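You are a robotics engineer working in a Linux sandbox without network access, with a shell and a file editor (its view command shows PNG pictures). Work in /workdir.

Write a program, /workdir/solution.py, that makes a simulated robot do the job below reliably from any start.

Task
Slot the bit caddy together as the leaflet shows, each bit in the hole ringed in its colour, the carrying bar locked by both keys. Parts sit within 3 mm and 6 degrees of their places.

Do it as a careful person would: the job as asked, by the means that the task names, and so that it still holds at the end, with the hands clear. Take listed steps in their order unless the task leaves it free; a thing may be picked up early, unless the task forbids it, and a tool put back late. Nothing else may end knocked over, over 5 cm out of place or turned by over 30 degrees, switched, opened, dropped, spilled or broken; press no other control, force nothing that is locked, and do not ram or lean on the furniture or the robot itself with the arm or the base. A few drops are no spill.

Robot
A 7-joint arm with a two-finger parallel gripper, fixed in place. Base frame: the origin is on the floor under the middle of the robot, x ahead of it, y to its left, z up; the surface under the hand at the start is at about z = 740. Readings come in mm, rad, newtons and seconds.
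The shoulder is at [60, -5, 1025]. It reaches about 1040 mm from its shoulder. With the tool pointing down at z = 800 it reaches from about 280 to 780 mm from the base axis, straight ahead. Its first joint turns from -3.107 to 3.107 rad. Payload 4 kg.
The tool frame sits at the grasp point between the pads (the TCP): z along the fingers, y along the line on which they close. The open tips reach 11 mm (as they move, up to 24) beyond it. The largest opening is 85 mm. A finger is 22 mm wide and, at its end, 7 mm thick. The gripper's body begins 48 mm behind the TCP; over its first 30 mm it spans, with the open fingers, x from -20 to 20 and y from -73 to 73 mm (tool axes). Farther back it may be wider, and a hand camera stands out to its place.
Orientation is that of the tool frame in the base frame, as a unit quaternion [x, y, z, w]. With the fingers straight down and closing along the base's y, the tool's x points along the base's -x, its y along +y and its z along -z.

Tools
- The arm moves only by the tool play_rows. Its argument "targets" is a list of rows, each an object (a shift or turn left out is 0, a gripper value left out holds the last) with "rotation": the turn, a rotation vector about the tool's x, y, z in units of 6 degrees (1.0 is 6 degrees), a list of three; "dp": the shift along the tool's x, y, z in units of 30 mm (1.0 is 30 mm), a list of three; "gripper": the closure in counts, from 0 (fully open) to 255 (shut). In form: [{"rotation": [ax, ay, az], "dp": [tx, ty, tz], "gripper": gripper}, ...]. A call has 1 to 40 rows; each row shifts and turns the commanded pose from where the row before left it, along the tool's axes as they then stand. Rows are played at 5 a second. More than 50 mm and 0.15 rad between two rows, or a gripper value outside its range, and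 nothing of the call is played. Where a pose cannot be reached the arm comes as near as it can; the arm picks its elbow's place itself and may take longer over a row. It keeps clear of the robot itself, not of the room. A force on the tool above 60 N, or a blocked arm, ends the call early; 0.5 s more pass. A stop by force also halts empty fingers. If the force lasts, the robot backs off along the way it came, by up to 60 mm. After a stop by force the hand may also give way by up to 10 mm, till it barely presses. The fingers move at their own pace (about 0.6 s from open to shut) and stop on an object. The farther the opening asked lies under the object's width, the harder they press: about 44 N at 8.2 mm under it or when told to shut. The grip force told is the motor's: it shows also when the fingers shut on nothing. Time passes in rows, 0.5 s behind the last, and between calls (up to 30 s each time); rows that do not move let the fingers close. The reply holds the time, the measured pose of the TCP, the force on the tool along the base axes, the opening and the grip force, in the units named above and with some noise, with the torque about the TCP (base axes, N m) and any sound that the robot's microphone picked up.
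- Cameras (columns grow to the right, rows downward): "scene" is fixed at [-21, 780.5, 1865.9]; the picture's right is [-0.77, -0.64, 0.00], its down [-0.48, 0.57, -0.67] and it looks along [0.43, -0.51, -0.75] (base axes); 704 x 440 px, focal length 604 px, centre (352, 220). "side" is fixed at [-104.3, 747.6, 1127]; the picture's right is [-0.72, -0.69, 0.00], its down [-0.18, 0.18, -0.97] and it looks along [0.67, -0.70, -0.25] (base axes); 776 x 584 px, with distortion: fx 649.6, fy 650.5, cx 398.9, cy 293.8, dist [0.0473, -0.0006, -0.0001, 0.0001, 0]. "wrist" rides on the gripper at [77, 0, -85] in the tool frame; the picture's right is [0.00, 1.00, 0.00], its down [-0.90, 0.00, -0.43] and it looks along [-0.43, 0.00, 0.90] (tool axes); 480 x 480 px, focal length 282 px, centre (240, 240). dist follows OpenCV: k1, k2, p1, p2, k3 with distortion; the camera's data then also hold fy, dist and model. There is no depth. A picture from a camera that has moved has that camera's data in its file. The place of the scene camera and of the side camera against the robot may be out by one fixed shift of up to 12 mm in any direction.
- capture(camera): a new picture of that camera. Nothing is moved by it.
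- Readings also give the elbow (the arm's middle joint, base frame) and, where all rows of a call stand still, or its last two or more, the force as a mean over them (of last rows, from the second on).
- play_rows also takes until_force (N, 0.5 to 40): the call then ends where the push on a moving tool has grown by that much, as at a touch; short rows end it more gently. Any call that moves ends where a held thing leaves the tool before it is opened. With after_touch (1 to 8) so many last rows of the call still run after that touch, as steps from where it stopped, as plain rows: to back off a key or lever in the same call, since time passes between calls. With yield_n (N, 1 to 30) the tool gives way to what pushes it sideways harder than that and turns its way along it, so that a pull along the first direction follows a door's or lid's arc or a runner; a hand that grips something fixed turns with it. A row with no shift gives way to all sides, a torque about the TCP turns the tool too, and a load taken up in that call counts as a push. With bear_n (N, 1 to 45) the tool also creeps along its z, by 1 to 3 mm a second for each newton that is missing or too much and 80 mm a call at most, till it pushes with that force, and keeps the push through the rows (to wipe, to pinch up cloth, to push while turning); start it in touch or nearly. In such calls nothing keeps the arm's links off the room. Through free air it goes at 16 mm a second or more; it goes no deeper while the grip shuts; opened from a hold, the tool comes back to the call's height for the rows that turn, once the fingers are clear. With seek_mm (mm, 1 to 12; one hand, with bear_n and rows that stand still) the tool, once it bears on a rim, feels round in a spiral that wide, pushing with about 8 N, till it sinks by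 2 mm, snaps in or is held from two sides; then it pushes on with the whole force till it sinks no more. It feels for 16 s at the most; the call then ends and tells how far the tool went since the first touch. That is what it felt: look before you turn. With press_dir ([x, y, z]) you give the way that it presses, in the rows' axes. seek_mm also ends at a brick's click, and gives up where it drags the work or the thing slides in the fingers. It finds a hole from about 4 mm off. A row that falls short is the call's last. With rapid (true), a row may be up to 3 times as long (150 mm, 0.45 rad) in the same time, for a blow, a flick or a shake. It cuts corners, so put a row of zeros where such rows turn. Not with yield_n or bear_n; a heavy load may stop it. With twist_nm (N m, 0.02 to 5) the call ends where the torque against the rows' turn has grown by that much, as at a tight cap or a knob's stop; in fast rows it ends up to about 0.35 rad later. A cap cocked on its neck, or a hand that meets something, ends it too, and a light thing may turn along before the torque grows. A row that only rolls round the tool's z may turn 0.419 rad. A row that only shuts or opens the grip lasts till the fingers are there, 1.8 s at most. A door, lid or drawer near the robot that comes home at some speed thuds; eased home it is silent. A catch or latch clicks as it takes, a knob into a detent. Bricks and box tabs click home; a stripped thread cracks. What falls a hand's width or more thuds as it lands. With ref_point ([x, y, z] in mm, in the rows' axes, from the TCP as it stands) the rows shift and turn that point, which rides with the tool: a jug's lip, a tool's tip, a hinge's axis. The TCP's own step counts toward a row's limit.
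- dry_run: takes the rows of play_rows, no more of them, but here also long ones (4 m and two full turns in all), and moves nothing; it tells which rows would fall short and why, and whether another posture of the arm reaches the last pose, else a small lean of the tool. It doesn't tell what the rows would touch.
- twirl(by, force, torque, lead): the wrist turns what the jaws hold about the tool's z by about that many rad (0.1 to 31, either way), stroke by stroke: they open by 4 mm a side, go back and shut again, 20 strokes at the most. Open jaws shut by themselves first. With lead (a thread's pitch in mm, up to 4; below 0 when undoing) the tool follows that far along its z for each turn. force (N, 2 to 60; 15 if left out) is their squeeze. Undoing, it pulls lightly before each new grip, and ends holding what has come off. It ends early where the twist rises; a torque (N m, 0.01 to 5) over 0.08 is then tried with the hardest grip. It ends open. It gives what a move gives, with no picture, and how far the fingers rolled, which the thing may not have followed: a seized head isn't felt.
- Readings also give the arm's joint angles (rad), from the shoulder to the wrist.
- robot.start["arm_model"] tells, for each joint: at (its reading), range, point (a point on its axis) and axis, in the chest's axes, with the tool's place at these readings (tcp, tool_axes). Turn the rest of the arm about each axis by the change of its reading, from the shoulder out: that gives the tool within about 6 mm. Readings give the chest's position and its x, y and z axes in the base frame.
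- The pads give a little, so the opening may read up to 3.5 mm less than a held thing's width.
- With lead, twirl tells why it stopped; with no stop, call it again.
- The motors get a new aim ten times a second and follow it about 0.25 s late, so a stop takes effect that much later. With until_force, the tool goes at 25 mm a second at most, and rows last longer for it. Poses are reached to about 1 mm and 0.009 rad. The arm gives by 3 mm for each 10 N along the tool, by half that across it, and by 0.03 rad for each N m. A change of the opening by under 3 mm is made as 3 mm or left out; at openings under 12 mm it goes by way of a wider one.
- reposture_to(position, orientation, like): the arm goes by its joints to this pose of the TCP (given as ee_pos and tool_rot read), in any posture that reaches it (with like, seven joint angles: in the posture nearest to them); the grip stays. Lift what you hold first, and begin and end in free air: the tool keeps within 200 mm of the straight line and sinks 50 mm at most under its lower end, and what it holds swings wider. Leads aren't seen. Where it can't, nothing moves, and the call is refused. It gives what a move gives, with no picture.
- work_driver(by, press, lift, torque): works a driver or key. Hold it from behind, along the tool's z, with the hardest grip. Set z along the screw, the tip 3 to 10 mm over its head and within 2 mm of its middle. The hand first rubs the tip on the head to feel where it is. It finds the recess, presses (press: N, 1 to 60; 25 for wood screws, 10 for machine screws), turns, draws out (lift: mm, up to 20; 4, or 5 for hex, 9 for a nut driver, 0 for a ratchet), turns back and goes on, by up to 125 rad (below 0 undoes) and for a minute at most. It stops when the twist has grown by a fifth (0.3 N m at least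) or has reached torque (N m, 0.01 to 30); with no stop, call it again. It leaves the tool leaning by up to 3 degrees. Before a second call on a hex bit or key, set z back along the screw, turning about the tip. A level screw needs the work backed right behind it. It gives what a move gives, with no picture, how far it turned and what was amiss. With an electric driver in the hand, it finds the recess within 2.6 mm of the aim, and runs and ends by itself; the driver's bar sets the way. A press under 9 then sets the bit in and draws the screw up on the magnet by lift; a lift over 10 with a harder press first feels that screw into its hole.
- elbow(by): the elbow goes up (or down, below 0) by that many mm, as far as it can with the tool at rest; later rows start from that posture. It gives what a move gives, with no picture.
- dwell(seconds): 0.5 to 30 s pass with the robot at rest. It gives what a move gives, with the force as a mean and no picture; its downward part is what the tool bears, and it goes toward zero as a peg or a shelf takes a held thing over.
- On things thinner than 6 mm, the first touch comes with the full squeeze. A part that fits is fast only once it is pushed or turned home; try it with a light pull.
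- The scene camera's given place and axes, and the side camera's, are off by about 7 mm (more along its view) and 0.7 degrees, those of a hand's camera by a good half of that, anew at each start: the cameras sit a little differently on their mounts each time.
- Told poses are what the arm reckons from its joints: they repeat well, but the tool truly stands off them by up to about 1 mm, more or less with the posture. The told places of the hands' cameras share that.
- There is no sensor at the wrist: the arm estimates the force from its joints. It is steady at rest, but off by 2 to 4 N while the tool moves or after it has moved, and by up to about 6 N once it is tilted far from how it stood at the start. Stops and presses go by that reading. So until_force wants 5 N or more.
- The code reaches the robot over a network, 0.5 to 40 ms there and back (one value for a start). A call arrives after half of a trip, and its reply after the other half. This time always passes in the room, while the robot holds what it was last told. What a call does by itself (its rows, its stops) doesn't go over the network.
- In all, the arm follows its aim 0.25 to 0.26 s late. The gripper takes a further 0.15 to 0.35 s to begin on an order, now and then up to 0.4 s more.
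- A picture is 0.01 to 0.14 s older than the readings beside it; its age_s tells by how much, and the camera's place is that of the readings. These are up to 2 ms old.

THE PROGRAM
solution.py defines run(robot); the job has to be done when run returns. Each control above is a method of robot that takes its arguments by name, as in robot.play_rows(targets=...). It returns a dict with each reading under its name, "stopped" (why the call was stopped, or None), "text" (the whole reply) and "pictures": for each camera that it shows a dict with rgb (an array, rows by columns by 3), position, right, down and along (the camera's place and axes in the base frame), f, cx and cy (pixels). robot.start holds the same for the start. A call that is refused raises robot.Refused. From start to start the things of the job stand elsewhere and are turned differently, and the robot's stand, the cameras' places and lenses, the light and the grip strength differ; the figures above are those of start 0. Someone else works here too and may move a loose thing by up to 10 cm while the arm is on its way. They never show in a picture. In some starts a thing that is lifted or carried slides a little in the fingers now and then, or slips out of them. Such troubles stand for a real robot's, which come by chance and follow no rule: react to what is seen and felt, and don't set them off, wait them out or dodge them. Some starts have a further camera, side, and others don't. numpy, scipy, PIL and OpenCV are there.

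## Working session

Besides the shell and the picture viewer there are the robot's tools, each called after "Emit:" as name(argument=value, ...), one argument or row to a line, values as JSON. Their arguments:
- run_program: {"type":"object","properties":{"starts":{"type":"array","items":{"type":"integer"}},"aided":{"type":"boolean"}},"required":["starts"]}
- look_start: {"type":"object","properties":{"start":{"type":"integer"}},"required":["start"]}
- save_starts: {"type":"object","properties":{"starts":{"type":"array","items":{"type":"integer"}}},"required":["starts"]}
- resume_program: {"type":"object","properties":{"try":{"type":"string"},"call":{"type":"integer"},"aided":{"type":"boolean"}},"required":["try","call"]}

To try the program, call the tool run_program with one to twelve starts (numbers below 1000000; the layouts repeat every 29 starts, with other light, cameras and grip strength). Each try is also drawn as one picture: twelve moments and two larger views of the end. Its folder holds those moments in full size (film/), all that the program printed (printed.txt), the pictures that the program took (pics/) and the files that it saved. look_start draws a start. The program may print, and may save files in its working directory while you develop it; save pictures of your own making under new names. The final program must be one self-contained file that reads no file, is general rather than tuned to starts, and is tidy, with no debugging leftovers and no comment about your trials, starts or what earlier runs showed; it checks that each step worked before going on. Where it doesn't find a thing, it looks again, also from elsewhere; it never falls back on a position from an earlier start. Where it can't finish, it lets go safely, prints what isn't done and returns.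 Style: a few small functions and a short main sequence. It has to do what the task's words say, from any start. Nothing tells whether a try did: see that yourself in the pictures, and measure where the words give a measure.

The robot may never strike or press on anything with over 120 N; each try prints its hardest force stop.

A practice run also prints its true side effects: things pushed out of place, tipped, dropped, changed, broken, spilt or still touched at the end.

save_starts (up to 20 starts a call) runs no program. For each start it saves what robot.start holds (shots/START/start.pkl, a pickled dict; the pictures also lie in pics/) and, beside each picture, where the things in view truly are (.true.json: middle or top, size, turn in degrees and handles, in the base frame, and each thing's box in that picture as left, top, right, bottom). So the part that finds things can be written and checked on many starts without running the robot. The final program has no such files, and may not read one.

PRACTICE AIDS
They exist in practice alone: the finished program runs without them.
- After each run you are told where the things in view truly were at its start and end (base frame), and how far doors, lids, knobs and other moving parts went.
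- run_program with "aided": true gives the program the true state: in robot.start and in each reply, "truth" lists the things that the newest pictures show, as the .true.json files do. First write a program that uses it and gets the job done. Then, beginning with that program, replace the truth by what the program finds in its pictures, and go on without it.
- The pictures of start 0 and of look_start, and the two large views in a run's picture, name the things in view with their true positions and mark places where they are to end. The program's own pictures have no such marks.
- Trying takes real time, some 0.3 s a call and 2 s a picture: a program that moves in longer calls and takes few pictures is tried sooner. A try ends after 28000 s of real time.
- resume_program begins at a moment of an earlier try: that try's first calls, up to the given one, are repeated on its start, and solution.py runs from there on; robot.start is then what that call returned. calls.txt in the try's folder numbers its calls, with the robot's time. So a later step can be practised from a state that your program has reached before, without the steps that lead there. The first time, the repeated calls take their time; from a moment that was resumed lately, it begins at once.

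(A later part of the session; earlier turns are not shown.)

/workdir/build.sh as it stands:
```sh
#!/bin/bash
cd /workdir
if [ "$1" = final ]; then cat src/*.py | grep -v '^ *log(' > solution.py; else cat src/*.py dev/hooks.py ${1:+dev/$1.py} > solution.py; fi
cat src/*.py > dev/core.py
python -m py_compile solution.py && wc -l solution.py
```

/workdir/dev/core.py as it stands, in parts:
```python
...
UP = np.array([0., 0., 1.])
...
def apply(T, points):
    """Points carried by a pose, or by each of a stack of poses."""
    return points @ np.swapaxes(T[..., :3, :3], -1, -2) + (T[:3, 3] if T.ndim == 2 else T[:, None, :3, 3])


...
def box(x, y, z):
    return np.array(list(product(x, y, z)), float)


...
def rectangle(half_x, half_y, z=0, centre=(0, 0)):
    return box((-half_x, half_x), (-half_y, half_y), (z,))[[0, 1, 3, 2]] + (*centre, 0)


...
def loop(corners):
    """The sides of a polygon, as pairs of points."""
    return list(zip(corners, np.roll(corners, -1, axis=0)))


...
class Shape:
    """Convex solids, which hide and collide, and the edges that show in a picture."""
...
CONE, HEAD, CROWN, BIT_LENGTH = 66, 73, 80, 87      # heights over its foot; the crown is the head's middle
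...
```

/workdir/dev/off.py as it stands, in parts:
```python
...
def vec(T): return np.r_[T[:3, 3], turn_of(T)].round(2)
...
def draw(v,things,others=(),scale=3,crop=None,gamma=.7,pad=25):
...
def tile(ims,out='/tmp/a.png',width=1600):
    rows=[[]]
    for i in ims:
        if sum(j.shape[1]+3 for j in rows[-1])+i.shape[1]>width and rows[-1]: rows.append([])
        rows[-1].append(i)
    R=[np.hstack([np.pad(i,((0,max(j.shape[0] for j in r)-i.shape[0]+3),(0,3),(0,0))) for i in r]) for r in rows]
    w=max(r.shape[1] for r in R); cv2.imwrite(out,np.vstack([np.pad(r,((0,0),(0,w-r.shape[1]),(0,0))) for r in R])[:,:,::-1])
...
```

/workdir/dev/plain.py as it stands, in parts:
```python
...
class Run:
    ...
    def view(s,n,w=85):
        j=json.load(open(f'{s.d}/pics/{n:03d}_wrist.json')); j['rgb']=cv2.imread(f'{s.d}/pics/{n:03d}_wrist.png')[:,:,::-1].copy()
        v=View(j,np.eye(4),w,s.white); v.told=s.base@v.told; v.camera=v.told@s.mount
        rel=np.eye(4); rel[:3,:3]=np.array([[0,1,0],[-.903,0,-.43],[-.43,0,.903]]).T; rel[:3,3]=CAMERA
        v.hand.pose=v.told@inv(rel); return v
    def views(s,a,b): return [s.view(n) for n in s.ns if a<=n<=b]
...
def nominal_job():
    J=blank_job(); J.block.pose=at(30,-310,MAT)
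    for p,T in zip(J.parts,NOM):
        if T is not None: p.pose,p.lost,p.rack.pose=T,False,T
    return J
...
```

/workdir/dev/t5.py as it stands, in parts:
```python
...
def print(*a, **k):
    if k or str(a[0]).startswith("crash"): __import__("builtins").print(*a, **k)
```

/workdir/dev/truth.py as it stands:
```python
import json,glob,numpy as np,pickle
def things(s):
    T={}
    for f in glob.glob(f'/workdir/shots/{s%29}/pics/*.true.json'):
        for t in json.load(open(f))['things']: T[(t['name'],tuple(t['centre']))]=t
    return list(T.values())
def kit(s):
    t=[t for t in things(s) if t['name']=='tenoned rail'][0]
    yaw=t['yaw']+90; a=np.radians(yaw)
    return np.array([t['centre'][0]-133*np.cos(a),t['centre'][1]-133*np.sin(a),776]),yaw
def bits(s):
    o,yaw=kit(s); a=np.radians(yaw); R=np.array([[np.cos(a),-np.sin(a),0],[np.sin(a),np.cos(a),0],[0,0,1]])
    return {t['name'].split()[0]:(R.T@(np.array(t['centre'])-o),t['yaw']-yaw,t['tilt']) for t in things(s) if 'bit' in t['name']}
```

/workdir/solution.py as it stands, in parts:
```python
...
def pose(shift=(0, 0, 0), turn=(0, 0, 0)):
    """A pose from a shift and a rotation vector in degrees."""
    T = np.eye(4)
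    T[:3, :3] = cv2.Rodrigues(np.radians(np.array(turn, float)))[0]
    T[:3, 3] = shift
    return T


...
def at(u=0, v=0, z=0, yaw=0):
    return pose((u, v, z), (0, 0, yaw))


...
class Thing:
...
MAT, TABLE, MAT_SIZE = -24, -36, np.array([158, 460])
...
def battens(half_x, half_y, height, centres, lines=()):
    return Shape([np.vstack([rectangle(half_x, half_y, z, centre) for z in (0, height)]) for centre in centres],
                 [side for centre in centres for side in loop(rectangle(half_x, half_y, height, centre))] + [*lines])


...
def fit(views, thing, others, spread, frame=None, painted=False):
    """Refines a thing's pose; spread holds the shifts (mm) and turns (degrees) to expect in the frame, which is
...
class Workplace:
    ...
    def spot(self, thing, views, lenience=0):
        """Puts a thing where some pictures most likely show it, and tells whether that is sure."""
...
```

```bash
cd /workdir; sed -n 330,700p src/40_job.py
```

```text
    def swing_in(self, goal, side):
        """Dips a corner of a gable's tenon into its slot, draws it against the slot's end and rights it there."""
        arm, low = self.arm, 15 - self.slid(-UP)

        def hand(ahead, height, tilt):
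            corner = pose((side * (30 + ahead), 0, height), (0, side * tilt, 0))
            return goal @ corner @ at(-30 * side) @ inv(self.in_hand)

        arm.go(hand(-6, 26, 8), step=3, until_force=15)
        arm.go(hand(-6, low, 8), step=1.5, until_force=9)
        low += (arm.aim - hand(-6, low, 8))[2, 3]
        arm.go(hand(5, low, 8), hand(3, low, 0), step=2, until_force=25)

    def enter(self, seat, host):
        """Feels the held part into the opening of its seat, peck by peck; returns the seat's pose as it was found."""
        arm, way, depth = self.arm, seat.way, seat.depth
        forward, place = way @ seat.pose[:3, :3], inv(host.pose) @ seat.pose
        tip = forward * (self.held.shape.corners @ forward).max()
        gently = self.grip.play in (SIDEWAYS, BALANCED) or host is self.bar
        swings = self.held in self.gables and host is self.plate
        seen, doubt, misses = self.sight(place, host), .15 if swings else .6 + self.grip.play[4] / 5, []

        def way_left():
            return (apply(seen, tip) - apply(arm.pose @ self.in_hand, tip)) @ way

        for peck in range(24 if gently else 12):
            trial = self.aim_at(seen, tip, way, doubt, [(host.pose @ hand, surety) for hand, surety in misses])
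            hand = trial @ inv(self.in_hand)
            if hand[:3, 2] @ (seat.pose @ self.grip.hand)[:3, 2] < .94 or hand[2, 2] > 0:
                raise Trouble(f'the {self.held.name} has turned in the fingers')
            arm.go(moved(hand, -way * max(way_left() + 3 * (peck > 0), depth + 3)), step=10)
            arm.trim()
            if swings:
                self.swing_in(trial, -np.sign(trial[0, 0]) * (-1) ** peck)
            arm.go(moved(hand, (10 + self.slid(way) - depth) * way),
                   step=1.2 if gently else 2, until_force=7 if gently else 12)
            early = way_left() + self.slid(way) - depth
            if early < -6:
                log('  pecks', peck + 1)
                return trial
            if early > 12 and peck:
                self.in_hand = inv(arm.pose) @ moved(arm.pose @ self.in_hand, (way_left() - depth) * way)
                raise Trouble(f'the {self.held.name} has slid in the fingers')
            misses.append((inv(host.pose) @ hand, .3))
            if peck in (0, 4, 11, 18) or host is self.bar or swings:
                seen = self.sight(place, host, depth * -way[2])
                if swings and way_left() < 3:
                    return trial
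            misses.append((inv(host.pose) @ arm.pose, .9))
        raise Trouble(f'the {self.held.name} does not go in')

    def slide_to(self, goal, force, step):
        """Moves the held part to a pose, unless something pushes back twice."""
        for _ in range(2):
            if self.arm.go(goal @ inv(self.in_hand), step=step, until_force=force):
                break

    def approach(self, seat):
        """Brings the held part before a seat, farther from it if it touches there; returns the hand's pose."""
        hover = moved(seat.pose @ inv(self.in_hand), -(seat.depth + seat.lead) * seat.way)
        if self.origin.way[2]:
            self.travel(moved(seat.swerve @ hover, 15 * UP))
        if not self.arm.go(seat.swerve @ hover, hover, step=4, until_force=15):
            hover = moved(hover, -14 * seat.way)
            self.arm.go(seat.swerve @ hover, hover, step=4, until_force=15)
        return hover

    def insert(self, seat, host):
        """Brings the held part to a seat and pushes it home; returns how much of its way seems to be left."""
        arm, way, hover = self.arm, seat.way, self.approach(seat)
        try:
            goal = self.enter(seat, host) if seat.depth else self.sight(inv(host.pose) @ seat.pose, host)
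        except Trouble:
            arm.go(moved(arm.aim, (hover - arm.aim)[:3, 3] @ way * way), hover, step=8)
            raise
        if not way[2]:
            self.slide_to(goal, 10, 5)
        elif seat.depth:
            arm.go(moved(goal @ inv(self.in_hand), (4 + self.slid(way)) * way), step=3, until_force=12)
        else:
            self.slide_to(moved(goal, 1.5 * way), 8, 2)
        log('  left', round((goal - arm.pose @ self.in_hand)[:3, 3] @ way, 1))
        return (goal - arm.pose @ self.in_hand)[:3, 3] @ way

    def let_go(self):
        arm = self.arm
        self.held.pose, self.held = arm.pose @ self.in_hand, None
        arm.grip(self.grip.opening)
        arm.go(backed(arm.aim, HOVER), step=15)

    def pat(self, part, seat):
        """Pushes a part that has been let go the rest of its way down with the shut fingertips."""
        hand = seat.pose @ self.grip.hand
        gap = apply(seat.pose, part.shape.corners)[:, 2].max() - apply(hand, hand_shape(0).corners)[:, 2].min()
        self.travel(moved(hand, (gap + 30) * UP), 0)
        self.arm.go(moved(hand, (gap - 3) * UP), step=3, until_force=15)
        self.arm.go(moved(hand, (gap + 30) * UP), step=10)

    def put_back(self):
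        """Returns the held part to where it was taken from, and lowers it till it rests."""
        arm, self.gripped = self.arm, self.in_hand
        if norm((arm.pose @ self.in_hand - self.origin.pose)[:3, 3]) > self.origin.depth:
            with suppress(Trouble):
                self.insert(self.origin, self.host_of(self.origin))
        if self.origin.way[2] and arm.width > self.grip.width - 5:
            arm.go(moved(arm.aim, -70 * UP), step=3, until_force=7)
        self.let_go()

    def recover(self, part):
        """Gets the hand empty and clear after a mishap; the part has to be found anew."""
        arm = self.arm
        if self.held and arm.width > self.grip.width - 5:
            self.put_back()
        else:
            if self.held:
                part.pose = arm.pose @ self.in_hand
            self.held = None
            arm.grip(arm.width + 8)
            arm.go(backed(arm.aim, HOVER), step=15)
        part.lost = True
        part.failures[self.grip and self.grip.hand.tobytes()] += 1

    def confirm(self, part, seat, left):
        """Lets go and checks that the part sits in the caddy; in any doubt, pats it down and looks from all sides."""
        self.let_go()
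        part.home = seat.way[2] and abs(left) < 2.5 and self.sits(part, seat, [self.look()])
        if not part.home:
            if seat.way[2]:
                self.pat(part, seat)
            part.home = self.sits(part, seat, self.survey(around(seat.pose[:3, 3])))
        if not part.home:
            print(f'The {part.name} does not sit yet.')
        else:
            part.pose = moved(seat.pose, (part.pose - seat.pose)[:3, 3] * (1, 1, 0) * (part is self.bar))

    def stand_up(self, part):
        """Stands a lying part in its rack or a free hole of the block, or else puts it where that will be easier."""
        if part in self.bits:
            loose = [bit.middle for bit in self.bits if bit is not part and not bit.lost and not bit.stands]
            grips = side_grips(part) + part.grips
            seats = [Seat(pose(hole), -UP, 24, sum(max(100 - norm(hole - place), 0) for place in loose) / 25)
                     for hole in self.free_holes(part)]
        else:
            grips = fallen_grips(part)
            seats = rack_seats(self.arm, self.things(part), part, grips)
        seat = self.pick(part, grips, seats)
        self.insert(seat, self.host_of(seat))
        self.let_go()
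        part.laid += not seat.depth
        part.lost = not self.sits(part, seat, [self.look()])

    def slot(self, part):
        """Takes a board or a standing bit to its place in the caddy."""
        seat = self.pick(part, part.grips, part.seats)
        self.confirm(part, seat, self.insert(seat, self.plate))

    @property
    def threaded(self):
        return abs(self.bar.middle[0]) < 8 and abs(self.bar.middle[2] - WINDOW - 9) < 12

    def thread(self, bar):
        """Pushes the bar through one gable till it balances there or, taken between the gables, through the other."""
        if not self.threaded:
            seat = self.pick(bar, bar.grips, bar.seats)
            self.insert(seat, self.gables[int(seat.way[1] < 0)])
            return self.let_go()
        way = np.array([0, -np.sign(bar.middle[1]), 0])
        bar.pose = bar.pose @ at(yaw=180 * (bar.pose[:3, 0] @ way < 0))
        seat = self.pick(bar, bar_grips(80), [Seat(at(0, 0, WINDOW, 90 * way[1]), way, 37.5)], lift=0)
        self.origin = Seat(moved(seat.pose, (0, bar.middle[1], 0)), way, 0)
        self.slide_to(self.origin.pose, 10, 2)
        self.confirm(bar, seat, self.insert(seat, self.gables[int(way[1] > 0)]))

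    def lock(self, key):
        """Puts a key through the bar; the first, at the end that stands out more, draws the bar to the middle."""
        arm, bar, first = self.arm, self.bar, next((other for other in self.keys if other.home), key)
        if key is not first:
            bar.pose = moved(bar.pose, (0, -bar.middle[1], 0))
        goal = key_seat(np.copysign(1, bar.middle[1] if key is first else -first.middle[1]))
        seat = self.pick(key, key.grips, [goal._replace(pose=moved(goal.pose, bar.middle * (1, 1, 0)))])
        left = self.insert(seat, bar)
        excess = (arm.pose @ self.in_hand - goal.pose)[1, 3]
        if key is first and excess * np.sign(goal.pose[1, 3]) > 0:
            arm.go(moved(arm.pose, 2 * UP))
            arm.go(moved(arm.aim, (0, -excess - .7 * np.sign(excess), 0)), step=1, until_force=10)
        bar.pose = moved(bar.pose, (0, -bar.middle[1], 0))
        self.confirm(key, seat._replace(pose=moved(seat.pose, (0, (goal.pose - seat.pose)[1, 3], 0))), left)

    def advance(self, part):
        """One try at a part's next move."""
        log('=====', part.name)
        move = self.thread if part is self.bar else self.lock if part in self.keys else self.slot
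        self.bar.spins = (0,) if self.threaded else (0, 180)
        if (part.cramped or not part.stands) and not (part is self.bar and self.threaded):
            move = self.stand_up
        try:
            if self.arm.reply['joint angles'][5] < .2:
                self.unwind()
            move(part)
        except (Trouble, self.arm.robot.Refused) as trouble:
            print(f'Trying again: {trouble}.')
            log('TROUBLE', trouble)
            self.recover(part)

    def persist(self, parts, done, rounds):
        """Works on some parts until done(part) holds; one that resists waits till the others are out of its way."""
        for _, part, _ in product(range(rounds), parts, range(3)):
            if not done(part):
                self.advance(part)
            if part.lost:
                self.find(part)

    def stand_up_bits(self):
        """Stands the loose bits in the block, the uppermost first, before the caddy is in the way."""
        self.persist(sorted(self.bits, key=lambda bit: -bit.middle[2]), lambda bit: bit.stands, 2)

    def assemble(self, name):
        parts = [part for part in self.parts if part.name == name]
        self.persist(parts, lambda part: part.home, 4)
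        if not all(part.home for part in parts):
            raise Trouble(f'the {name} could not be put in')


def run(robot):
    job = Job(robot)
    try:
        job.find_plate()
        job.take_stock()
        job.stand_up_bits()
        for name in dict.fromkeys(part.name for part in job.parts):
            job.assemble(name)
        print('The caddy is complete.')
    except (Trouble, robot.Refused) as trouble:
        print(f'Stopped: {trouble}. Not in place:', ', '.join(part.name for part in job.parts if not part.home))
    job.arm.go(moved(job.arm.aim, 60 * UP))
```

```bash
cd /workdir; cat src/15_parts.py; cat dev/pics.py; cat dev/plain.py; cat runs/029_start520/printed.txt | head -50
```

```text
# ---------------------------------------------------------------- the parts, their grips and their seats

# The hand's pose in the part's frame, its opening before it shuts, the width held, how awkward it is,
# and the shifts (mm) and turns (degrees) of the part to expect: towards the camera, across the pads, upwards.
Grip = namedtuple('Grip', 'hand opening width cost play')
FIRM, SLIM = (.5, .4, 1.2, .1, .3, .2), (.6, .5, 1.2, 1, 1.5, .3)
SIDEWAYS, BALANCED, PINCH = (1.2, .8, 1.2, 1.5, 7, 1.5), (.6, .5, 1.2, .3, 3, .3), (1, 1, 1, 7, 7, 1)
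# A part's pose, the way it goes in, how far before that pose it meets an opening, how awkward it is,
# how far before the opening it is aimed, and the swerve with which it passes the gables on its way there.
Seat = namedtuple('Seat', 'pose way depth cost lead swerve', defaults=(-UP, 20, 0, 20, at()))


class Part(Thing):
    """A part with its grips and seats, the turns about z that leave it alike, and how far off it may be seen."""

    def __init__(self, name, shape, grips, seats, spins=(0, 180), doubt=(1, 1, .4, .1, .1, .9)):
        super().__init__(name, shape)
        self.grips, self.seats, self.spins, self.doubt = grips, seats, spins, np.array(doubt)
        self.rack = Thing('rack', {BAR: RESTS, KEY: KEY_HOLDER}.get(shape, CLEATS))
        self.lost, self.cramped, self.home, self.laid = True, False, False, 0
        self.failures = Counter()


def grip_at(place, width, heading, lean, cost=0, play=FIRM):
    """A grip from above with the lowest corner of the fingertips at this place."""
    hand = backed(hand_at(place, heading, lean), reach_of_tips(round(width)))
    return Grip(moved(hand, 11 * abs(hand[2, 0]) * UP), width + 12, width, cost, play)


def board_part(name, shape, height, goal, swerve=at()):
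    spots = (0,) if shape is GABLE else (0, -14, -21, -28, 14, 21, 28)
    grips = [grip_at((x, 0, height + higher), 9, 0, lean, abs(x) / 20 + abs(lean - 5) / 12 + higher / 4)
             for x, lean, higher in product(spots, range(-30, 41, 10), (0, 6))]
    return Part(name, shape, grips, [Seat(goal, swerve=swerve)])


def bit_part(name):
    radius, place = BITS[name][:2]
    grips = [Grip(backed(hand_at((0, 0, 80), 0, lean), reach_of_tips(round(2 * radius)) - beyond),
                  2 * radius + 12, 2 * radius, abs(lean) / 10 + (18 - beyond) / 5, SLIM)
             for lean in range(-30, 41, 10) for beyond in (18, 8)]
    return Part(name, BitShape(radius), grips, [Seat(at(*place, -20))], range(0, 360, 15), (1, 1, 1, 1, 1, 0))


def side_grips(bit):
    """Grips on a bit that does not stand: across its head or shank, or on the rim of its head's two faces."""
    radius, grips = bit.shape.radius, []
    for height, width, cost in ((80, 2 * radius, 0), (86, 2 * radius, 4), (52, 8, 2), (38, 8, 2.5), (20, 8, 4)):
        for lean, side, beyond in product(range(45, 136, 15), (1, -1), (10, 6, 3.5, 1, -1.5)):
            sin, cos = np.sin(np.radians(lean)), np.cos(np.radians(lean))
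            if beyond * sin + 11 * abs(cos) > 3.3:
                hand = hand_at((0, 0, height - 8 * cos * (beyond < 3)), 0, side * lean)
                grips.append(Grip(backed(hand, reach_of_tips(round(width)) - beyond), width + 8, width,
                                  cost + abs(lean - 60) / 30 + (10 - beyond) ** 2 / 20, SIDEWAYS))
    for heading, offset in product((90, -90), (0, 5, -5)):
        hand = hand_at((0, offset, bit.shape.neck + .6 + reach_of_tips(14)), heading)
        grips.append(Grip(pose(80 * UP, (0, 90, 0)) @ hand, 22, 14, 7, SIDEWAYS))
    return grips + [grip._replace(opening=grip.width + 4, cost=grip.cost + 8) for grip in grips]


def fallen_grips(part):
    """Leaning grips all along a wooden part that has fallen: on its faces, or across two opposite edges,
    squarely or, where it lies aslant, from corner to corner."""
    skin, grips = part.shape.skin, []
    length, thickness, _ = 2 * skin.max(0)
    spots = [0] if part.shape in (GABLE, KEY) else [s * x for x in (18, 44, 68, 93, 126) for s in (-1, 1)]
    for x in (x for x in spots if abs(x) < length / 2 - 5):
        low, high = np.percentile(skin[abs(skin[:, 0] - x) < 11, 2], (0, 100))
        cost = 1 + abs(x) / 25
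        for (z, roll), lean in product(((high, 0), (low, 180)), (-45, -30, 0, 30, 45)):
            for depth, room, extra in ((min(23, .7 * (high - low)), 12, 0), (7, 5, 7)):
                hand = pose((x, 0, z), (roll, 0, 0)) @ grip_at(-depth * UP, thickness, 0, lean).hand
                grips.append(Grip(hand, thickness + room, thickness, cost + extra, BALANCED))
        z, width, heading = {GABLE: (85, 70, 90), KEY: (37.5, 26, 90)}.get(
            part.shape, ((low + high) / 2, round(high - low), 0))
        for about, lean, depth in product((0, 180), (-45, -30, -15, 15, 30, 45, 55), (3, 1)):
            hand = hand_at((x, z, -depth), heading + about, lean)
            hand = pose(turn=(90, 0, 0)) @ hand @ pose((np.copysign(11, lean), 0, -reach_of_tips(width)))
            grips.append(Grip(hand, width + 10, width, cost + 5 - 2 * depth, SIDEWAYS))
        for about, roll, depth in product((0, 180), (0, 12, -12, 25, -25), (0, 2.5)):
            sin, cos = abs(np.sin(np.radians(roll))), np.cos(np.radians(roll))
            span = round(width * cos + thickness * sin)
            hand = at(x, z, 0, heading + about) @ pose(turn=(roll, 0, 0)) @ hand_at((0, 0, 0))
            hand = pose(turn=(90, 0, 0)) @ backed(hand, reach_of_tips(span) - width * sin / 2 - depth)
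            grips.append(Grip(hand, span + 10, span, cost + 5 - 2 * depth, PINCH))
    return part.grips + [grip for grip in grips
                         if part.shape.distance(apply(grip.hand, hand_shape(round(grip.opening)).skin)).min() > 2]


def bar_grips(x):
    """Grips across the bar with the fingers leaning towards its +x end, which the camera then sees between them."""
    return [grip_at((x, 0, z), 20, 180, lean, abs(lean + 27) / 4 + z + 6, BALANCED)
            for lean in (-15, -25, -30) for z in (-6, 2)]


def key_seat(side):
    return Seat(at(0, 122 * side, WINDOW - 11), -UP, 28.5, 0, 10, at(0, 4 * side))


def kit_parts():
    """The loose parts in the leaflet's order."""
    parts = [board_part('gable', GABLE, 100, at(0, v, -20)) for v in (-112, 112)]
    parts += [board_part('tenoned rail', TENONED_RAIL, 28, at(0, 0, -20, 90), at(yaw=25))]
    parts += [board_part('side rail', SIDE_RAIL, 17, at(u, 0, 0, 90)) for u in (-56, 56)]
    parts += [board_part('divider', DIVIDER, 17, at(0, v, 0)) for v in (-56, 0, 56)]
    parts += [bit_part(name) for name in BITS]
    seats = [Seat(at(0, -112 * side, WINDOW, 90), np.array([0., side, 0]), 149.5, 2 - 2 * side) for side in (1, -1)]
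    parts += [Part('bar', BAR, bar_grips(-20), seats, doubt=(3, 1, .5, .1, 2, .5))]
    grips = [grip_at((0, 8, 23), 26, 90, lean, abs(lean) / 5, SLIM) for lean in (0, -15, -30)]
    return parts + [Part('key', KEY, grips, []) for _ in range(2)]
# usage: pics.py RUNDIR list FROM TO | tile n,n,n [size]
import sys,glob,json,numpy as np,cv2
d='/workdir/runs/'+sys.argv[1]
files=sorted(glob.glob(d+'/pics/*_wrist.json'),key=lambda f:int(f.split('/')[-1].split('_')[0]))[1:]
calls=[l.split() for l in open(d+'/calls.txt')]
caps=[(int(c[0]),float(c[1])) for c in calls if c[3]=='capture']
if sys.argv[2]=='list':
    a,b=float(sys.argv[3]),float(sys.argv[4]); off=len(caps)-len(files)
    for i,f in enumerate(files):
        n,t=caps[i+off]
        if a<=t<=b:
            j=json.load(open(f)); print(f.split('/')[-1][:-11],'call',n,t,np.round(j['position']),np.round(j['along'],2))
else:
    size=int(sys.argv[4]) if len(sys.argv)>4 else 320; ims=[]
    for n in sys.argv[3].split(','):
        im=cv2.resize(cv2.imread(f'{d}/pics/{int(n):03d}_wrist.png'),(size,size),interpolation=cv2.INTER_AREA); cv2.putText(im,n,(4,16),0,.5,(255,255,0),1); ims.append(im)
    k=min(len(ims),1280//size)
    while len(ims)%k: ims.append(0*ims[0])
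    cv2.imwrite('/tmp/a.png',np.vstack([np.hstack(ims[i:i+k]) for i in range(0,len(ims),k)]))
# offline views from the plain pictures of a run of the final build
from off import *
import json
class Run:
    def __init__(s,name,origin,yaw=0):
        s.d='/workdir/runs/'+name; s.base=inv(at(*origin,yaw)); s.mount=np.eye(4); s.white=None
        ns=sorted(int(f.split('/')[-1].split('_')[0]) for f in glob.glob(s.d+'/pics/*_wrist.json')); s.ns=ns
        vs=[s.view(n) for n in ns[2:7]]
        sup,P,s.mount,_=calib(vs); s.base=inv(P)@s.base; v=s.view(ns[3])
        s.white=tones_of(np.median(v.colours(v.pixels(box((-110,-100,100,110),range(-100,101,10),(MAT,)))),axis=0)/BACKDROPS['mat'])
        print('calib',round(sup,2),vec(P))
    def view(s,n,w=85):
        j=json.load(open(f'{s.d}/pics/{n:03d}_wrist.json')); j['rgb']=cv2.imread(f'{s.d}/pics/{n:03d}_wrist.png')[:,:,::-1].copy()
        v=View(j,np.eye(4),w,s.white); v.told=s.base@v.told; v.camera=v.told@s.mount
        rel=np.eye(4); rel[:3,:3]=np.array([[0,1,0],[-.903,0,-.43],[-.43,0,.903]]).T; rel[:3,3]=CAMERA
        v.hand.pose=v.told@inv(rel); return v
    def views(s,a,b): return [s.view(n) for n in s.ns if a<=n<=b]
NOM=[at(-55,370,MAT),at(-55,425,MAT),at(133,0,MAT,90),at(70,310,MAT,90),at(130,310,MAT,90),at(-55,209,MAT),at(-55,262,MAT),at(-55,315,MAT)]+[None]*8+[at(-133,0,-14,90),at(-105,-250,MAT),at(-105,-320,MAT)]
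def nominal_job():
    J=blank_job(); J.block.pose=at(30,-310,MAT)
    for p,T in zip(J.parts,NOM):
        if T is not None: p.pose,p.lost,p.rack.pose=T,False,T
    return J
import core; core.log=lambda *a:print(*a); core.vec=vec
Trying again: the black does not go in.
Trying again: the fingers met something at the black.
Trying again: the green slipped.
Trying again: the fingers met something at the black.
Trying again: the fingers met something at the black.
Trying again: the fingers met something at the black.
Trying again: the divider slipped.
Trying again: the divider slipped.
Trying again: the fingers met something at the black.
Trying again: the fingers met something at the black.
Trying again: the fingers met something at the black.
Trying again: the fingers met something at the black.
Trying again: the fingers met something at the black.
Trying again: the fingers met something at the black.
Trying again: the fingers met something at the black.
Trying again: the fingers met something at the black.
Trying again: the fingers met something at the black.
Trying again: the fingers met something at the black.
Trying again: the fingers met something at the black.
Trying again: the fingers met something at the black.
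Stopped: the black could not be put in. Not in place: black, purple, blue, green, red, orange, yellow, white, bar, key, key
```

```bash
cd /workdir; cat src/30_arm.py; grep -n -i "touch\|push\|stopped\|force" runs/029_start520/calls.txt | head -20; head -5 runs/029_start520/calls.txt; wc -l runs/029_start520/calls.txt; ls runs/029_start520
```

```text
# ---------------------------------------------------------------- the arm

SHOULDER, HAND_LENGTH = np.array([60., -5., 1025.]), 309
UPPER_ARM, FOREARM = 420.8, 314.3
FOLDED, STRETCHED = 277, 727      # the wrist's least and greatest distance from the shoulder
CAMERA = np.array([76.9, 0., -84.6])


class Arm:
    """The robot, moved and read in the plate's frame."""

    def __init__(self, robot):
        self.robot = robot
        self.base = np.eye(4)      # the robot's base
        self.mount = np.eye(4)     # the wrist camera against its told pose
        self.white = None          # the tones of the plate in that camera's pictures
        self.offsets = []          # that pose against the hand's readings, in the base frame
        self.read(robot.start)
        self.aim = self.pose       # the commanded pose

    def read(self, reply):
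        hand = pose(reply['ee_pos'], Rotation.from_quat(reply['tool_rot']).as_rotvec(degrees=True))
        self.pose, self.width, self.reply = self.base @ hand, reply['width'], reply

    def rebase(self, origin):
        """From now on, poses count from this origin."""
        self.base, self.pose, self.aim = (inv(origin) @ T for T in (self.base, self.pose, self.aim))

    def wrist(self, hand):
        """The wrist's place for a pose, from the shoulder."""
        return apply(hand, -HAND_LENGTH * UP) - apply(self.base, SHOULDER)

    def overreach(self, hand):
        """How much too far away a pose is. Where the wrist would bend by over 114 degrees, the elbow has to help."""
        wrist = self.wrist(hand)
        bend = max(np.arccos(np.clip(unit(wrist) @ hand[:3, 2], -1, 1)) - np.radians(114), 0)
        reach = FOREARM * np.cos(bend) + np.sqrt(UPPER_ARM ** 2 - (FOREARM * np.sin(bend)) ** 2)
        return norm(wrist) - min(reach, STRETCHED)

    def drawn_in(self, hand):
        """The pose, shifted towards the robot as far as it takes to reach it."""
        while self.overreach(hand) > 1 and norm(self.wrist(hand)[:2]) > 50:
            hand = moved(hand, -2 * unit(self.wrist(hand) * (1, 1, 0)))
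        return hand

    def split(self, hand):
        """A pose as place, lean, heading and the heading's bearing from the shoulder; the last joint
        keeps in range while the heading stays within half a turn of that bearing."""
        lean = swing(-UP, hand[:3, 2])
        level = pose(turn=-lean) @ hand
        out = hand[:3, 3] - apply(self.base, SHOULDER)
        bearing, heading = np.degrees(np.arctan2([out[1], level[1, 0]], [out[0], level[0, 0]]))
        return np.r_[hand[:3, 3], lean[:2], bearing + (heading - bearing + 180) % 360 - 180, bearing]

    def strain(self, hand):
        """How awkward a pose is for the arm."""
        far, near, (*_, heading, bearing) = self.overreach(hand), FOLDED - norm(self.wrist(hand)), self.split(hand)
        if max(far, near) > 0:
            return np.inf
        return (max(far + 45, 0) / 25) ** 2 + (max(near + 100, 0) / 50) ** 2 + (abs(heading - bearing) / 125) ** 6

    def between(self, start, end, step):
        """Poses on the straight way."""
        a, b = self.split(start)[:6], self.split(end)[:6]
        n = int(np.ceil(max(norm((b - a)[:3]) / step, norm((b - a)[3:]) / min(7, step), 1)))
        return [pose(s[:3], (*s[3:5], 0)) @ hand_at((0, 0, 0), s[5]) for s in np.linspace(a, b, n + 1)[1:]]

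    def route(self, goal, height):
        """The corners of a way at some height; the hand hangs plumb on it if it would else fold the arm too far."""
        corners = [moved(T, (height - T[2, 3]) * UP) for T in (self.aim, goal)]
        if min(norm(self.wrist(T)) for T in self.between(*corners, 15)) < FOLDED:
            corners[1:1] = [hand_at(T[:3, 3], self.split(T)[5]) for T in corners]
        return corners

    def play(self, way, opening=None, **options):
        """Plays one row for each pose; tells whether all were played without a stop."""
        for i in range(0, len(way), 40):
            chain = [self.aim] + way[i:i + 40]
            rows = [{'dp': list(T[:3, 3] / 30), 'rotation': list(turn_of(T) / 6)}
                    for T in (inv(a) @ b for a, b in zip(chain, chain[1:]))]
            if opening is not None:
                rows[0]['gripper'] = int(np.clip(round((85.3 - opening) * 3), 0, 255))
            self.read(self.robot.play_rows(targets=rows, **options))
            self.aim = chain[-1]
            if self.reply['stopped'] or norm((self.pose - self.aim)[:3, 3]) > 8:
                self.aim = self.stop_on(chain)
                return False
        return True

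    def stop_on(self, chain):
        """The commanded pose after an early end: on the rows' line, as far as the hand got."""
        stops = []
        for a, b in zip(chain, chain[1:]):
            line, step = (b - a)[:3, 3], inv(a) @ b
            share = np.clip((self.pose - a)[:3, 3] @ line / (line @ line + 1e-9), 0, 1)
            stops.append(a @ pose(share * step[:3, 3], share * turn_of(step)))
        stop = min(stops, key=lambda T: norm((T - self.pose)[:3, 3]) + norm(turn_of(inv(T) @ self.pose)))
        return stop if norm((stop - self.pose)[:3, 3]) < 4 else self.pose

    def go(self, *goals, step=42, **options):
        """Moves through the goals in straight lines, pausing at each."""
        way = [self.aim]
        for start, goal in zip((self.aim, *goals), goals):
            for hand in self.between(start, goal, step) + [goal]:
                way += self.between(way[-1], self.drawn_in(hand), 45)
        return self.play(way[1:], **options)

    def grip(self, opening):
        self.play([self.aim] * 2, opening)

    def unwind(self, place):
        """Goes by the joints to a place high in free air, in the plain posture: hand down, elbow up, no joint wound."""
        place = apply(inv(self.base), place)
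        bearing = np.arctan2(*(place - SHOULDER)[1::-1])
        hand = hand_at(place, np.degrees(bearing))
        self.read(self.robot.reposture_to(position=list(place), like=[bearing, .5, 0, 1.2, 0, 1.4, 0],
                                          orientation=list(Rotation.from_matrix(hand[:3, :3]).as_quat())))
        self.aim = self.base @ hand

    def trim(self):
        """In free air, lets the commanded pose follow a lasting offset of the measured one."""
        error = inv(self.aim) @ self.pose
        self.aim = self.aim @ pose(.3 * error[:3, 3], .3 * turn_of(error))

    def look(self):
        view = View(self.robot.capture(camera='wrist')['pictures']['wrist'], self.pose, self.width, self.white)
        self.offsets.append(view.eye - apply(inv(self.base) @ self.pose, CAMERA))
        view.told = self.base @ moved(view.told, -np.mean(self.offsets, axis=0))
        view.camera = view.told @ self.mount
        return view


def eye_at(place, heading=0, lean=25):
    """The hand's pose that puts its camera at this place; at a lean of 25 it looks straight down."""
    return hand_at(place, heading, lean) @ pose(-CAMERA)
1 7.7 s reposture_to
2 7.7 s capture
3 11.7 s play_rows
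4 11.7 s capture
5 14.9 s play_rows
910 runs/029_start520/calls.txt
calls.txt
film
film.png
pics
printed.txt
solution.py
```

```bash
cd /workdir/dev; python -c "
import truth
print(truth.kit(520%29)); print(truth.bits(520%29))"; python pics.py 029_start520 list 0 420 | awk '{print $1,$3,$4,$5,$6,$7,$8,$9,$10,$11,$12}' | tail -n +18 | head -90
```

```text
(array([600., -15., 776.]), 0.0)
{'white': (array([  65., -279.,   19.]), -90.0, 0), 'yellow': (array([  -5., -341.,   19.]), -90.0, 0), 'orange': (array([  65., -403.,   19.]), -90.0, 0), 'red': (array([  -5., -217.,   19.]), -90.0, 0), 'green': (array([ -63., -396.,  -16.]), 171.0, 85), 'blue': (array([ 122., -200.,  -15.]), 60.0, 83), 'purple': (array([  -5., -279.,   19.]), -90.0, 0), 'black': (array([ 120., -344.,  -12.]), 12.0, 80)}
056 45 74.0 [ 510. -516. 1076.] [-0.01 0. -1. ]
059 47 108.1 [ 664. -474. 923.] [ 0.09 0.51 -0.86]
061 49 110.1 [ 683. -406. 937.] [ 0.09 0.51 -0.85]
063 51 112.4 [ 733. -448. 946.] [ 0.09 0.51 -0.85]
068 55 133.5 [ 710. -463. 904.] [ 0.08 0.54 -0.84]
076 61 146.4 [ 513. -419. 950.] [ 0.76 -0. -0.65]
080 64 153.4 [ 511. -418. 927.] [ 0.78 -0.02 -0.62]
090 73 166.0 [ 514. -416. 930.] [ 0.76 -0.03 -0.65]
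107 88 187.2 [ 511. -418. 930.] [ 0.76 -0.02 -0.65]
124 103 208.1 [ 517. -416. 931.] [ 0.75 -0.02 -0.66]
140 117 231.8 [ 722. -458. 880.] [ 0.07 0.54 -0.84]
149 125 246.8 [ 659. -437. 1049.] [-0.01 -0. -1. ]
151 127 249.0 [ 659. -317. 1048.] [-0.01 -0. -1. ]
153 129 251.1 [ 760. -317. 1048.] [-0.01 -0. -1. ]
155 131 253.4 [ 759. -437. 1047.] [-0.01 -0. -1. ]
158 133 283.9 [ 691. -396. 963.] [-0.02 -0.02 -1. ]
160 135 286.1 [ 708. -308. 988.] [-0.03 -0.03 -1. ]
162 137 288.5 [ 768. -374. 960.] [-0.03 -0.03 -1. ]
167 141 313.7 [ 733. -402. 935.] [-0.03 -0.01 -1. ]
175 148 327.2 [ 496. -294. 933.] [ 0.01 -0.01 -1.
180 153 334.1 [ 506. -280. 973.] [ 0.01 0.01 -1.
184 157 342.7 [ 489. -318. 1046.] [-0.01 0.01 -1. ]
187 159 344.8 [ 490. -198. 1046.] [-0.01 0.01 -1. ]
189 161 347.0 [ 589. -197. 1046.] [-0.01 0.01 -1. ]
191 163 349.2 [ 590. -317. 1046.] [-0.01 0. -1. ]
194 165 363.2 [ 443. -372. 910.] [ 0.29 0.64 -0.71]
196 167 365.2 [ 506. -341. 928.] [ 0.29 0.64 -0.71]
198 169 367.2 [ 512. -416. 925.] [ 0.29 0.64 -0.71]
202 173 373.4 [ 482. -382. 878.] [ 0.28 0.65 -0.71]
210 180 386.1 [ 490. -316. 1046.] [-0.01 0. -1. ]
212 182 388.3 [ 489. -196. 1046.] [-0.01 0. -1. ]
214 184 390.5 [ 590. -195. 1046.] [-0.01 0. -1. ]
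216 186 392.7 [ 590. -315. 1046.] [-0.01 -0. -1. ]
219 188 417.6 [ 744. -290. 968.] [-0.22 0.2 -0.95] 
221 190 419.5 [ 716. -226. 942.] [-0.22 0.2 -0.95] 
```

```bash
cd /workdir/dev; python pics.py 029_start520 tile 68,76,80,90,107,124,140,167,175,180,187,202 320
```

```text
(no output)
```

View /tmp/a.png

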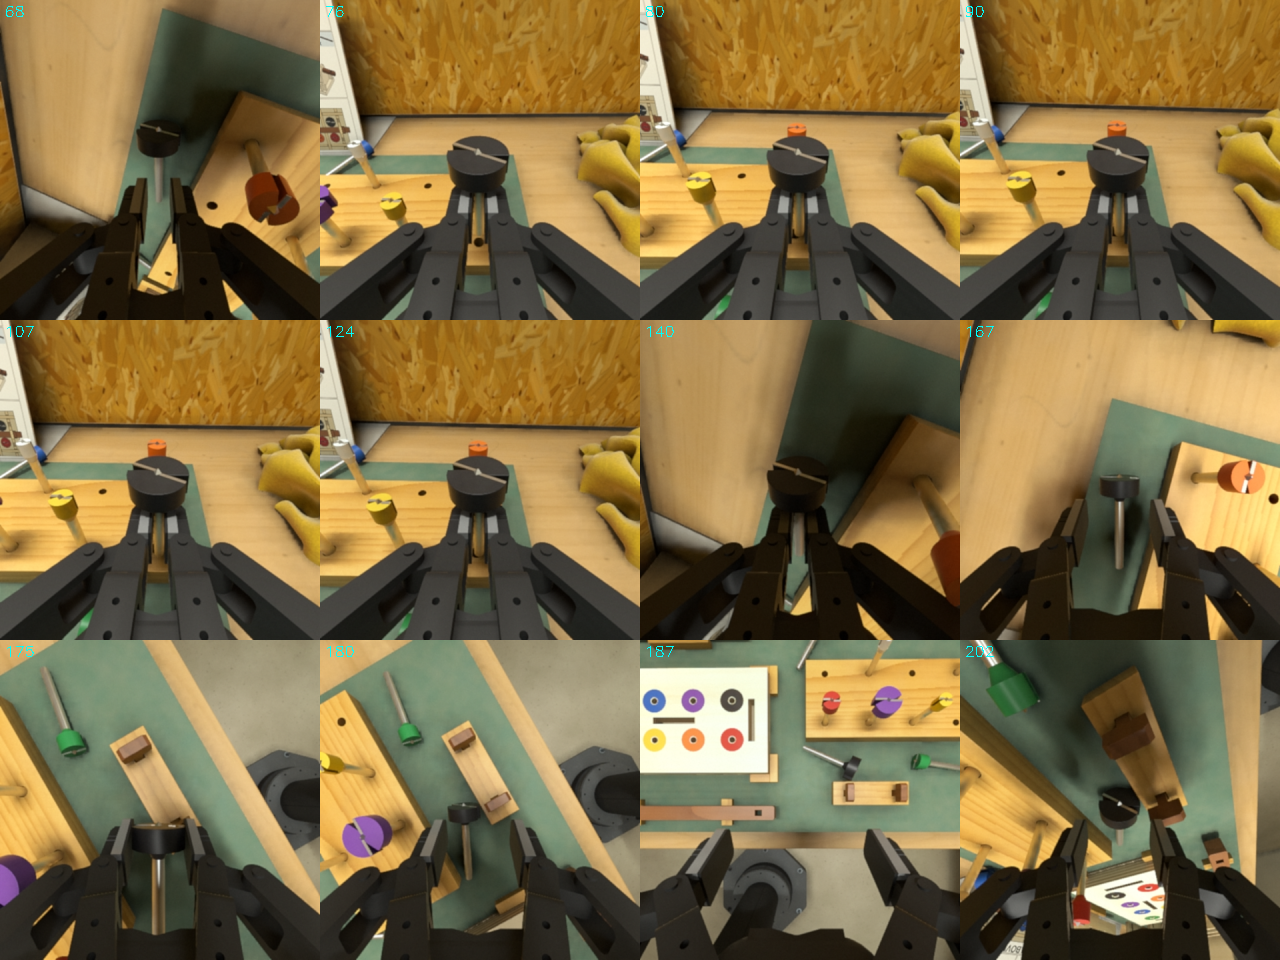

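```bash
cd /workdir; ./build.sh t3 >/dev/null 2>&1; ./build.sh final; cmp solution.py solution_028.py && echo same; cat dev/off.py; cd dev; cat > _v.py <<'E'
from plain import *
R=Run('029_start520',(600,-15,776),0)
J=nominal_job()
vs=R.views(184,191)
print('block',fit(vs,J.block,[],(8,8,1,0,0,3)),vec(J.block.pose))
for k in J.keys:
    print('key',fit(vs,k,[],(5,5,1,0,0,5)),vec(k.pose)); k.rack.pose=k.pose
H=Thing('h',battens(16.5,54,16,[(0,0)]),at(-105,-285,MAT))
print('holder',fit(vs,H,J.keys,(5,5,5,0,0,3)),vec(H.pose))
b=J.bits[0]
print(J.spot(b,vs),vec(b.pose),b.pose[:3,2])
ims=[draw(v,[H,b]+J.keys) for v in vs[:2]]
cv2.imwrite('/tmp/a.png',np.hstack(ims))
E
OMP_NUM_THREADS=1 python _v.py
```

```text
1665 solution.py
same
import sys; sys.path.insert(0,'/workdir/dev')
from core import *
import pickle,glob,time
np.set_printoptions(suppress=True, linewidth=220)
def vec(T): return np.r_[T[:3, 3], turn_of(T)].round(2)
@lru_cache(None)
def white_of(D):
    d=pickle.load(open(sorted(glob.glob(D+'/v*_survey.pkl'))[0],'rb')); c=load(sorted(glob.glob(D+'/v*_cal.pkl'))[-4],d['base'],d['mount'])
    return tones_of(np.median(c.colours(c.pixels(box((-110, -100, 100, 110), range(-100, 101, 10), (MAT,)))),axis=0)/BACKDROPS['mat'])
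def load(f,base=None,mount=None):
    d=pickle.load(open(glob.glob(f+'*.pkl')[0] if not f.endswith('pkl') else f,'rb'))
    if 'hand' in d:
        b=d['base'] if base is None else base; hand=b@inv(d['base'])@d['hand']
    else:
        b=base; T=np.eye(4); T[:3,:3]=d['R']; T[:3,3]=d['p']; hand=b@T
    v=View(d['pic'],hand,d.get('w',85),d.get('white') if d.get('white') is not None else None if '_cal' in f else white_of(f.rsplit('/',1)[0])); v.told=b@v.told; v.camera=v.told@(d['mount'] if mount is None else mount); v.d=d
    return v
def calib(views,shape=None):
    plate=Thing('plate',shape or PLATE); out={}
    def put(x):
        out['m']=pose(x[:3],x[3:6]); plate.pose=at(x[6],x[7],0,x[8]); out['x']=x
        for view,slack in zip(views,x[9:].reshape(-1,6)): view.camera=view.told@out['m']@pose(slack[:3],slack[3:])
    s=adjust(views,plate,[],put,[6]*3+[.6]*3+[10,10,3]+([.3]*3+[.04]*3)*len(views),(16,10,6,3,2,2))
    return s,plate.pose,out['m'],out['x'][9:].reshape(-1,6)
def draw(v,things,others=(),scale=3,crop=None,gamma=.7,pad=25):
    im=cv2.resize((255*(v.rgb/255)**gamma).astype(np.uint8),None,fx=scale,fy=scale,interpolation=cv2.INTER_CUBIC); allp=[]
    for t in things:
        P,n=v.outline(t,others); px=v.pixels(apply(t.pose,P)); allp.append(px)
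        if not len(P): continue
        f,ok=v.match(px,n,2); good=ok&(abs(((f-px)*n).sum(1))<.8)
        for (x,y),g in zip(px,good): cv2.circle(im,(int((x+.5)*scale),int((y+.5)*scale)),1,(0,255,255) if g else (255,0,255),-1)
    allp=np.vstack(allp)
    if crop is None and len(allp): lo=np.clip(allp.min(0)-pad,0,480).astype(int); hi=np.clip(allp.max(0)+pad,0,480).astype(int); crop=(*lo,*hi)
    if crop: im=im[int(crop[1]*scale):int(crop[3]*scale),int(crop[0]*scale):int(crop[2]*scale)]
    return im[::-1,::-1]
def tile(ims,out='/tmp/a.png',width=1600):
    rows=[[]]
    for i in ims:
        if sum(j.shape[1]+3 for j in rows[-1])+i.shape[1]>width and rows[-1]: rows.append([])
        rows[-1].append(i)
    R=[np.hstack([np.pad(i,((0,max(j.shape[0] for j in r)-i.shape[0]+3),(0,3),(0,0))) for i in r]) for r in rows]
    w=max(r.shape[1] for r in R); cv2.imwrite(out,np.vstack([np.pad(r,((0,0),(0,w-r.shape[1]),(0,0))) for r in R])[:,:,::-1])
SH={'gab':GABLE,'tra':TENONED_RAIL,'ten':TENONED_RAIL,'rai':SIDE_RAIL,'sid':SIDE_RAIL,'div':DIVIDER,'bar':BAR,'key':KEY,'pla':PLATE,'ben':BENCH,'blo':BLOCK}
def rack_shape(p): return RESTS if p[2,3]>-20 else KEY_HOLDER if p[1,3]<-200 else CLEATS
def blank_job():
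    import core; A=core.Arm; core.Arm=lambda r:None
    try: return Job(None)
    finally: core.Arm=A
def world(v): return [Thing(n,rack_shape(p) if n=='rack' else KEY_HOLDER if n=='key holder' else SH.get(n[:3]) if n.split()[0] not in BITS else BitShape(BITS[n.split()[0]][0]),p) for n,p in v.d['things']]
def get10(n):
    D='/workdir/runs/010_start0/'; base,M=pickle.load(open(D+'cal.pk','rb')); f=glob.glob(D+f'v{n:03d}*.pkl')[0]
    v=load(f,base,M); W=world(v); t=[w for w in W if w.name==f.split('_')[-2]][0]
    if v.d['held']: t.pose=v.hand.pose@v.d['held'][1]
    return v,t,W
def get(s,n,run='011'):
    f=glob.glob(f'/workdir/runs/{run}_start{s}/v{n:03d}*.pkl')[0]; v=load(f); W=world(v); t=None
    if v.d['held']:
        T=v.hand.pose@v.d['held'][1]; t=min([w for w in W if w.name==v.d['held'][0]],key=lambda w:norm((w.pose-T)[:3,3])); t.pose=T
    return v,t,W
calib 1.0 [ 0.08 -0.88  0.    0.    0.   -0.06]
block 0.8463302752293578 [  30.18 -309.91  -23.97    0.      0.      0.03]
key 0.7545045045045045 [-104.1  -249.76  -24.77    0.      0.      0.12]
key 0.8157894736842105 [-104.53 -319.96  -24.51    0.      0.      0.01]
holder 0.48484848484848486 [-104.19 -284.61  -19.54    0.      0.      0.07]
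  spot black 0.66 (array([ -33.18, -187.22,  -21.65]), array([-0.45, -0.87,  0.19]), np.float64(0.29))
True [ -33.18 -187.22  -21.65   70.23  -36.07    0.29] [-0.44570617 -0.87441762  0.19167636]Traceback (most recent call last):
  File "/workdir/dev/_v.py", line 13, in <module>
    cv2.imwrite('/tmp/a.png',np.hstack(ims))
                             ~~~~~~~~~^^^^^
    return _nx.concatenate(arrs, 1, dtype=dtype, casting=casting)
           ~~~~~~~~~~~~~~~^^^^^^^^^^^^^^^^^^^^^^^^^^^^^^^^^^^^^^^
ValueError: all the input array dimensions except for the concatenation axis must match exactly, but along dimension 0, the array at index 0 has size 414 and the array at index 1 has size 417
```

```bash
cd /workdir/dev; cat > _v.py <<'E'
from plain import *
R=Run('029_start520',(600,-15,776),0)
J=nominal_job()
vs=R.views(184,202)+[R.view(175),R.view(180)]
for k in J.keys:
    fit(vs,k,[],(5,5,1,0,0,5)); k.rack.pose=k.pose
res=[]
for hx,hy,h in product((15,16,17),(53,54,55,56),(14,16,18,20,22)):
    sh=Shape([box((-hx,hx),(-hy,hy),(0,h))],loop(rectangle(hx,hy,h))+loop(rectangle(hx,hy,0)))
    H=Thing('h',sh,at(-104.5,-285,MAT))
    s=fit(vs,H,J.keys,(1,1,.01,0,0,.3)); res.append((round(s,2),hx,hy,h,vec(H.pose),H))
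res.sort(key=lambda r:-r[0])
for r in res[:6]: print(r[:5])
b=J.bits[0]
J.spot(b,R.views(184,191))
print(fit(R.views(194,202),b,J.keys,(2,2,2,2,2,0)),vec(b.pose),b.middle, apply(b.pose,CROWN*UP))
tile([draw(v,[res[0][5],b]+J.keys,scale=2) for v in (vs[1],vs[4],vs[5],vs[6],vs[7])])
E
OMP_NUM_THREADS=1 python _v.py; grep -n "17[0-9] \|18[0-1] " ../runs/029_start520/calls.txt | head -14
```

```text
calib 1.0 [ 0.08 -0.88  0.    0.    0.   -0.06]
(np.float64(0.86), 17, 55, 18, array([-105.06, -284.98,  -24.  ,    0.  ,    0.  ,   -0.08]))
(np.float64(0.81), 17, 56, 18, array([-105.05, -283.92,  -24.  ,    0.  ,    0.  ,   -0.11]))
(np.float64(0.79), 17, 53, 18, array([-105.04, -286.68,  -24.  ,    0.  ,    0.  ,   -0.1 ]))
(np.float64(0.79), 17, 54, 18, array([-105.06, -285.78,  -24.  ,    0.  ,    0.  ,   -0.08]))
(np.float64(0.74), 15, 55, 18, array([-107.17, -284.96,  -24.  ,    0.  ,    0.  ,   -0.06]))
(np.float64(0.71), 17, 55, 16, array([-104.97, -284.57,  -24.  ,    0.  ,    0.  ,    0.03]))
  spot black 0.66 (array([ -33.18, -187.22,  -21.65]), array([-0.45, -0.87,  0.19]), np.float64(0.29))
0.8181818181818182 [ -33.93 -186.15  -21.37   70.92  -35.84    0.72] [ -60.50080167 -239.72920564  -10.24388099] [ -68.87290533 -256.61086367   -6.73979575]
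170:170 370.0 s play_rows
171:171 371.3 s play_rows
172:172 373.4 s play_rows
173:173 373.4 s capture
174:174 375.6 s play_rows
175:175 377.0 s play_rows
176:176 378.3 s play_rows
177:177 379.5 s play_rows
178:178 381.0 s play_rows
179:179 386.1 s play_rows
180:180 386.1 s capture
181:181 388.3 s play_rows
```

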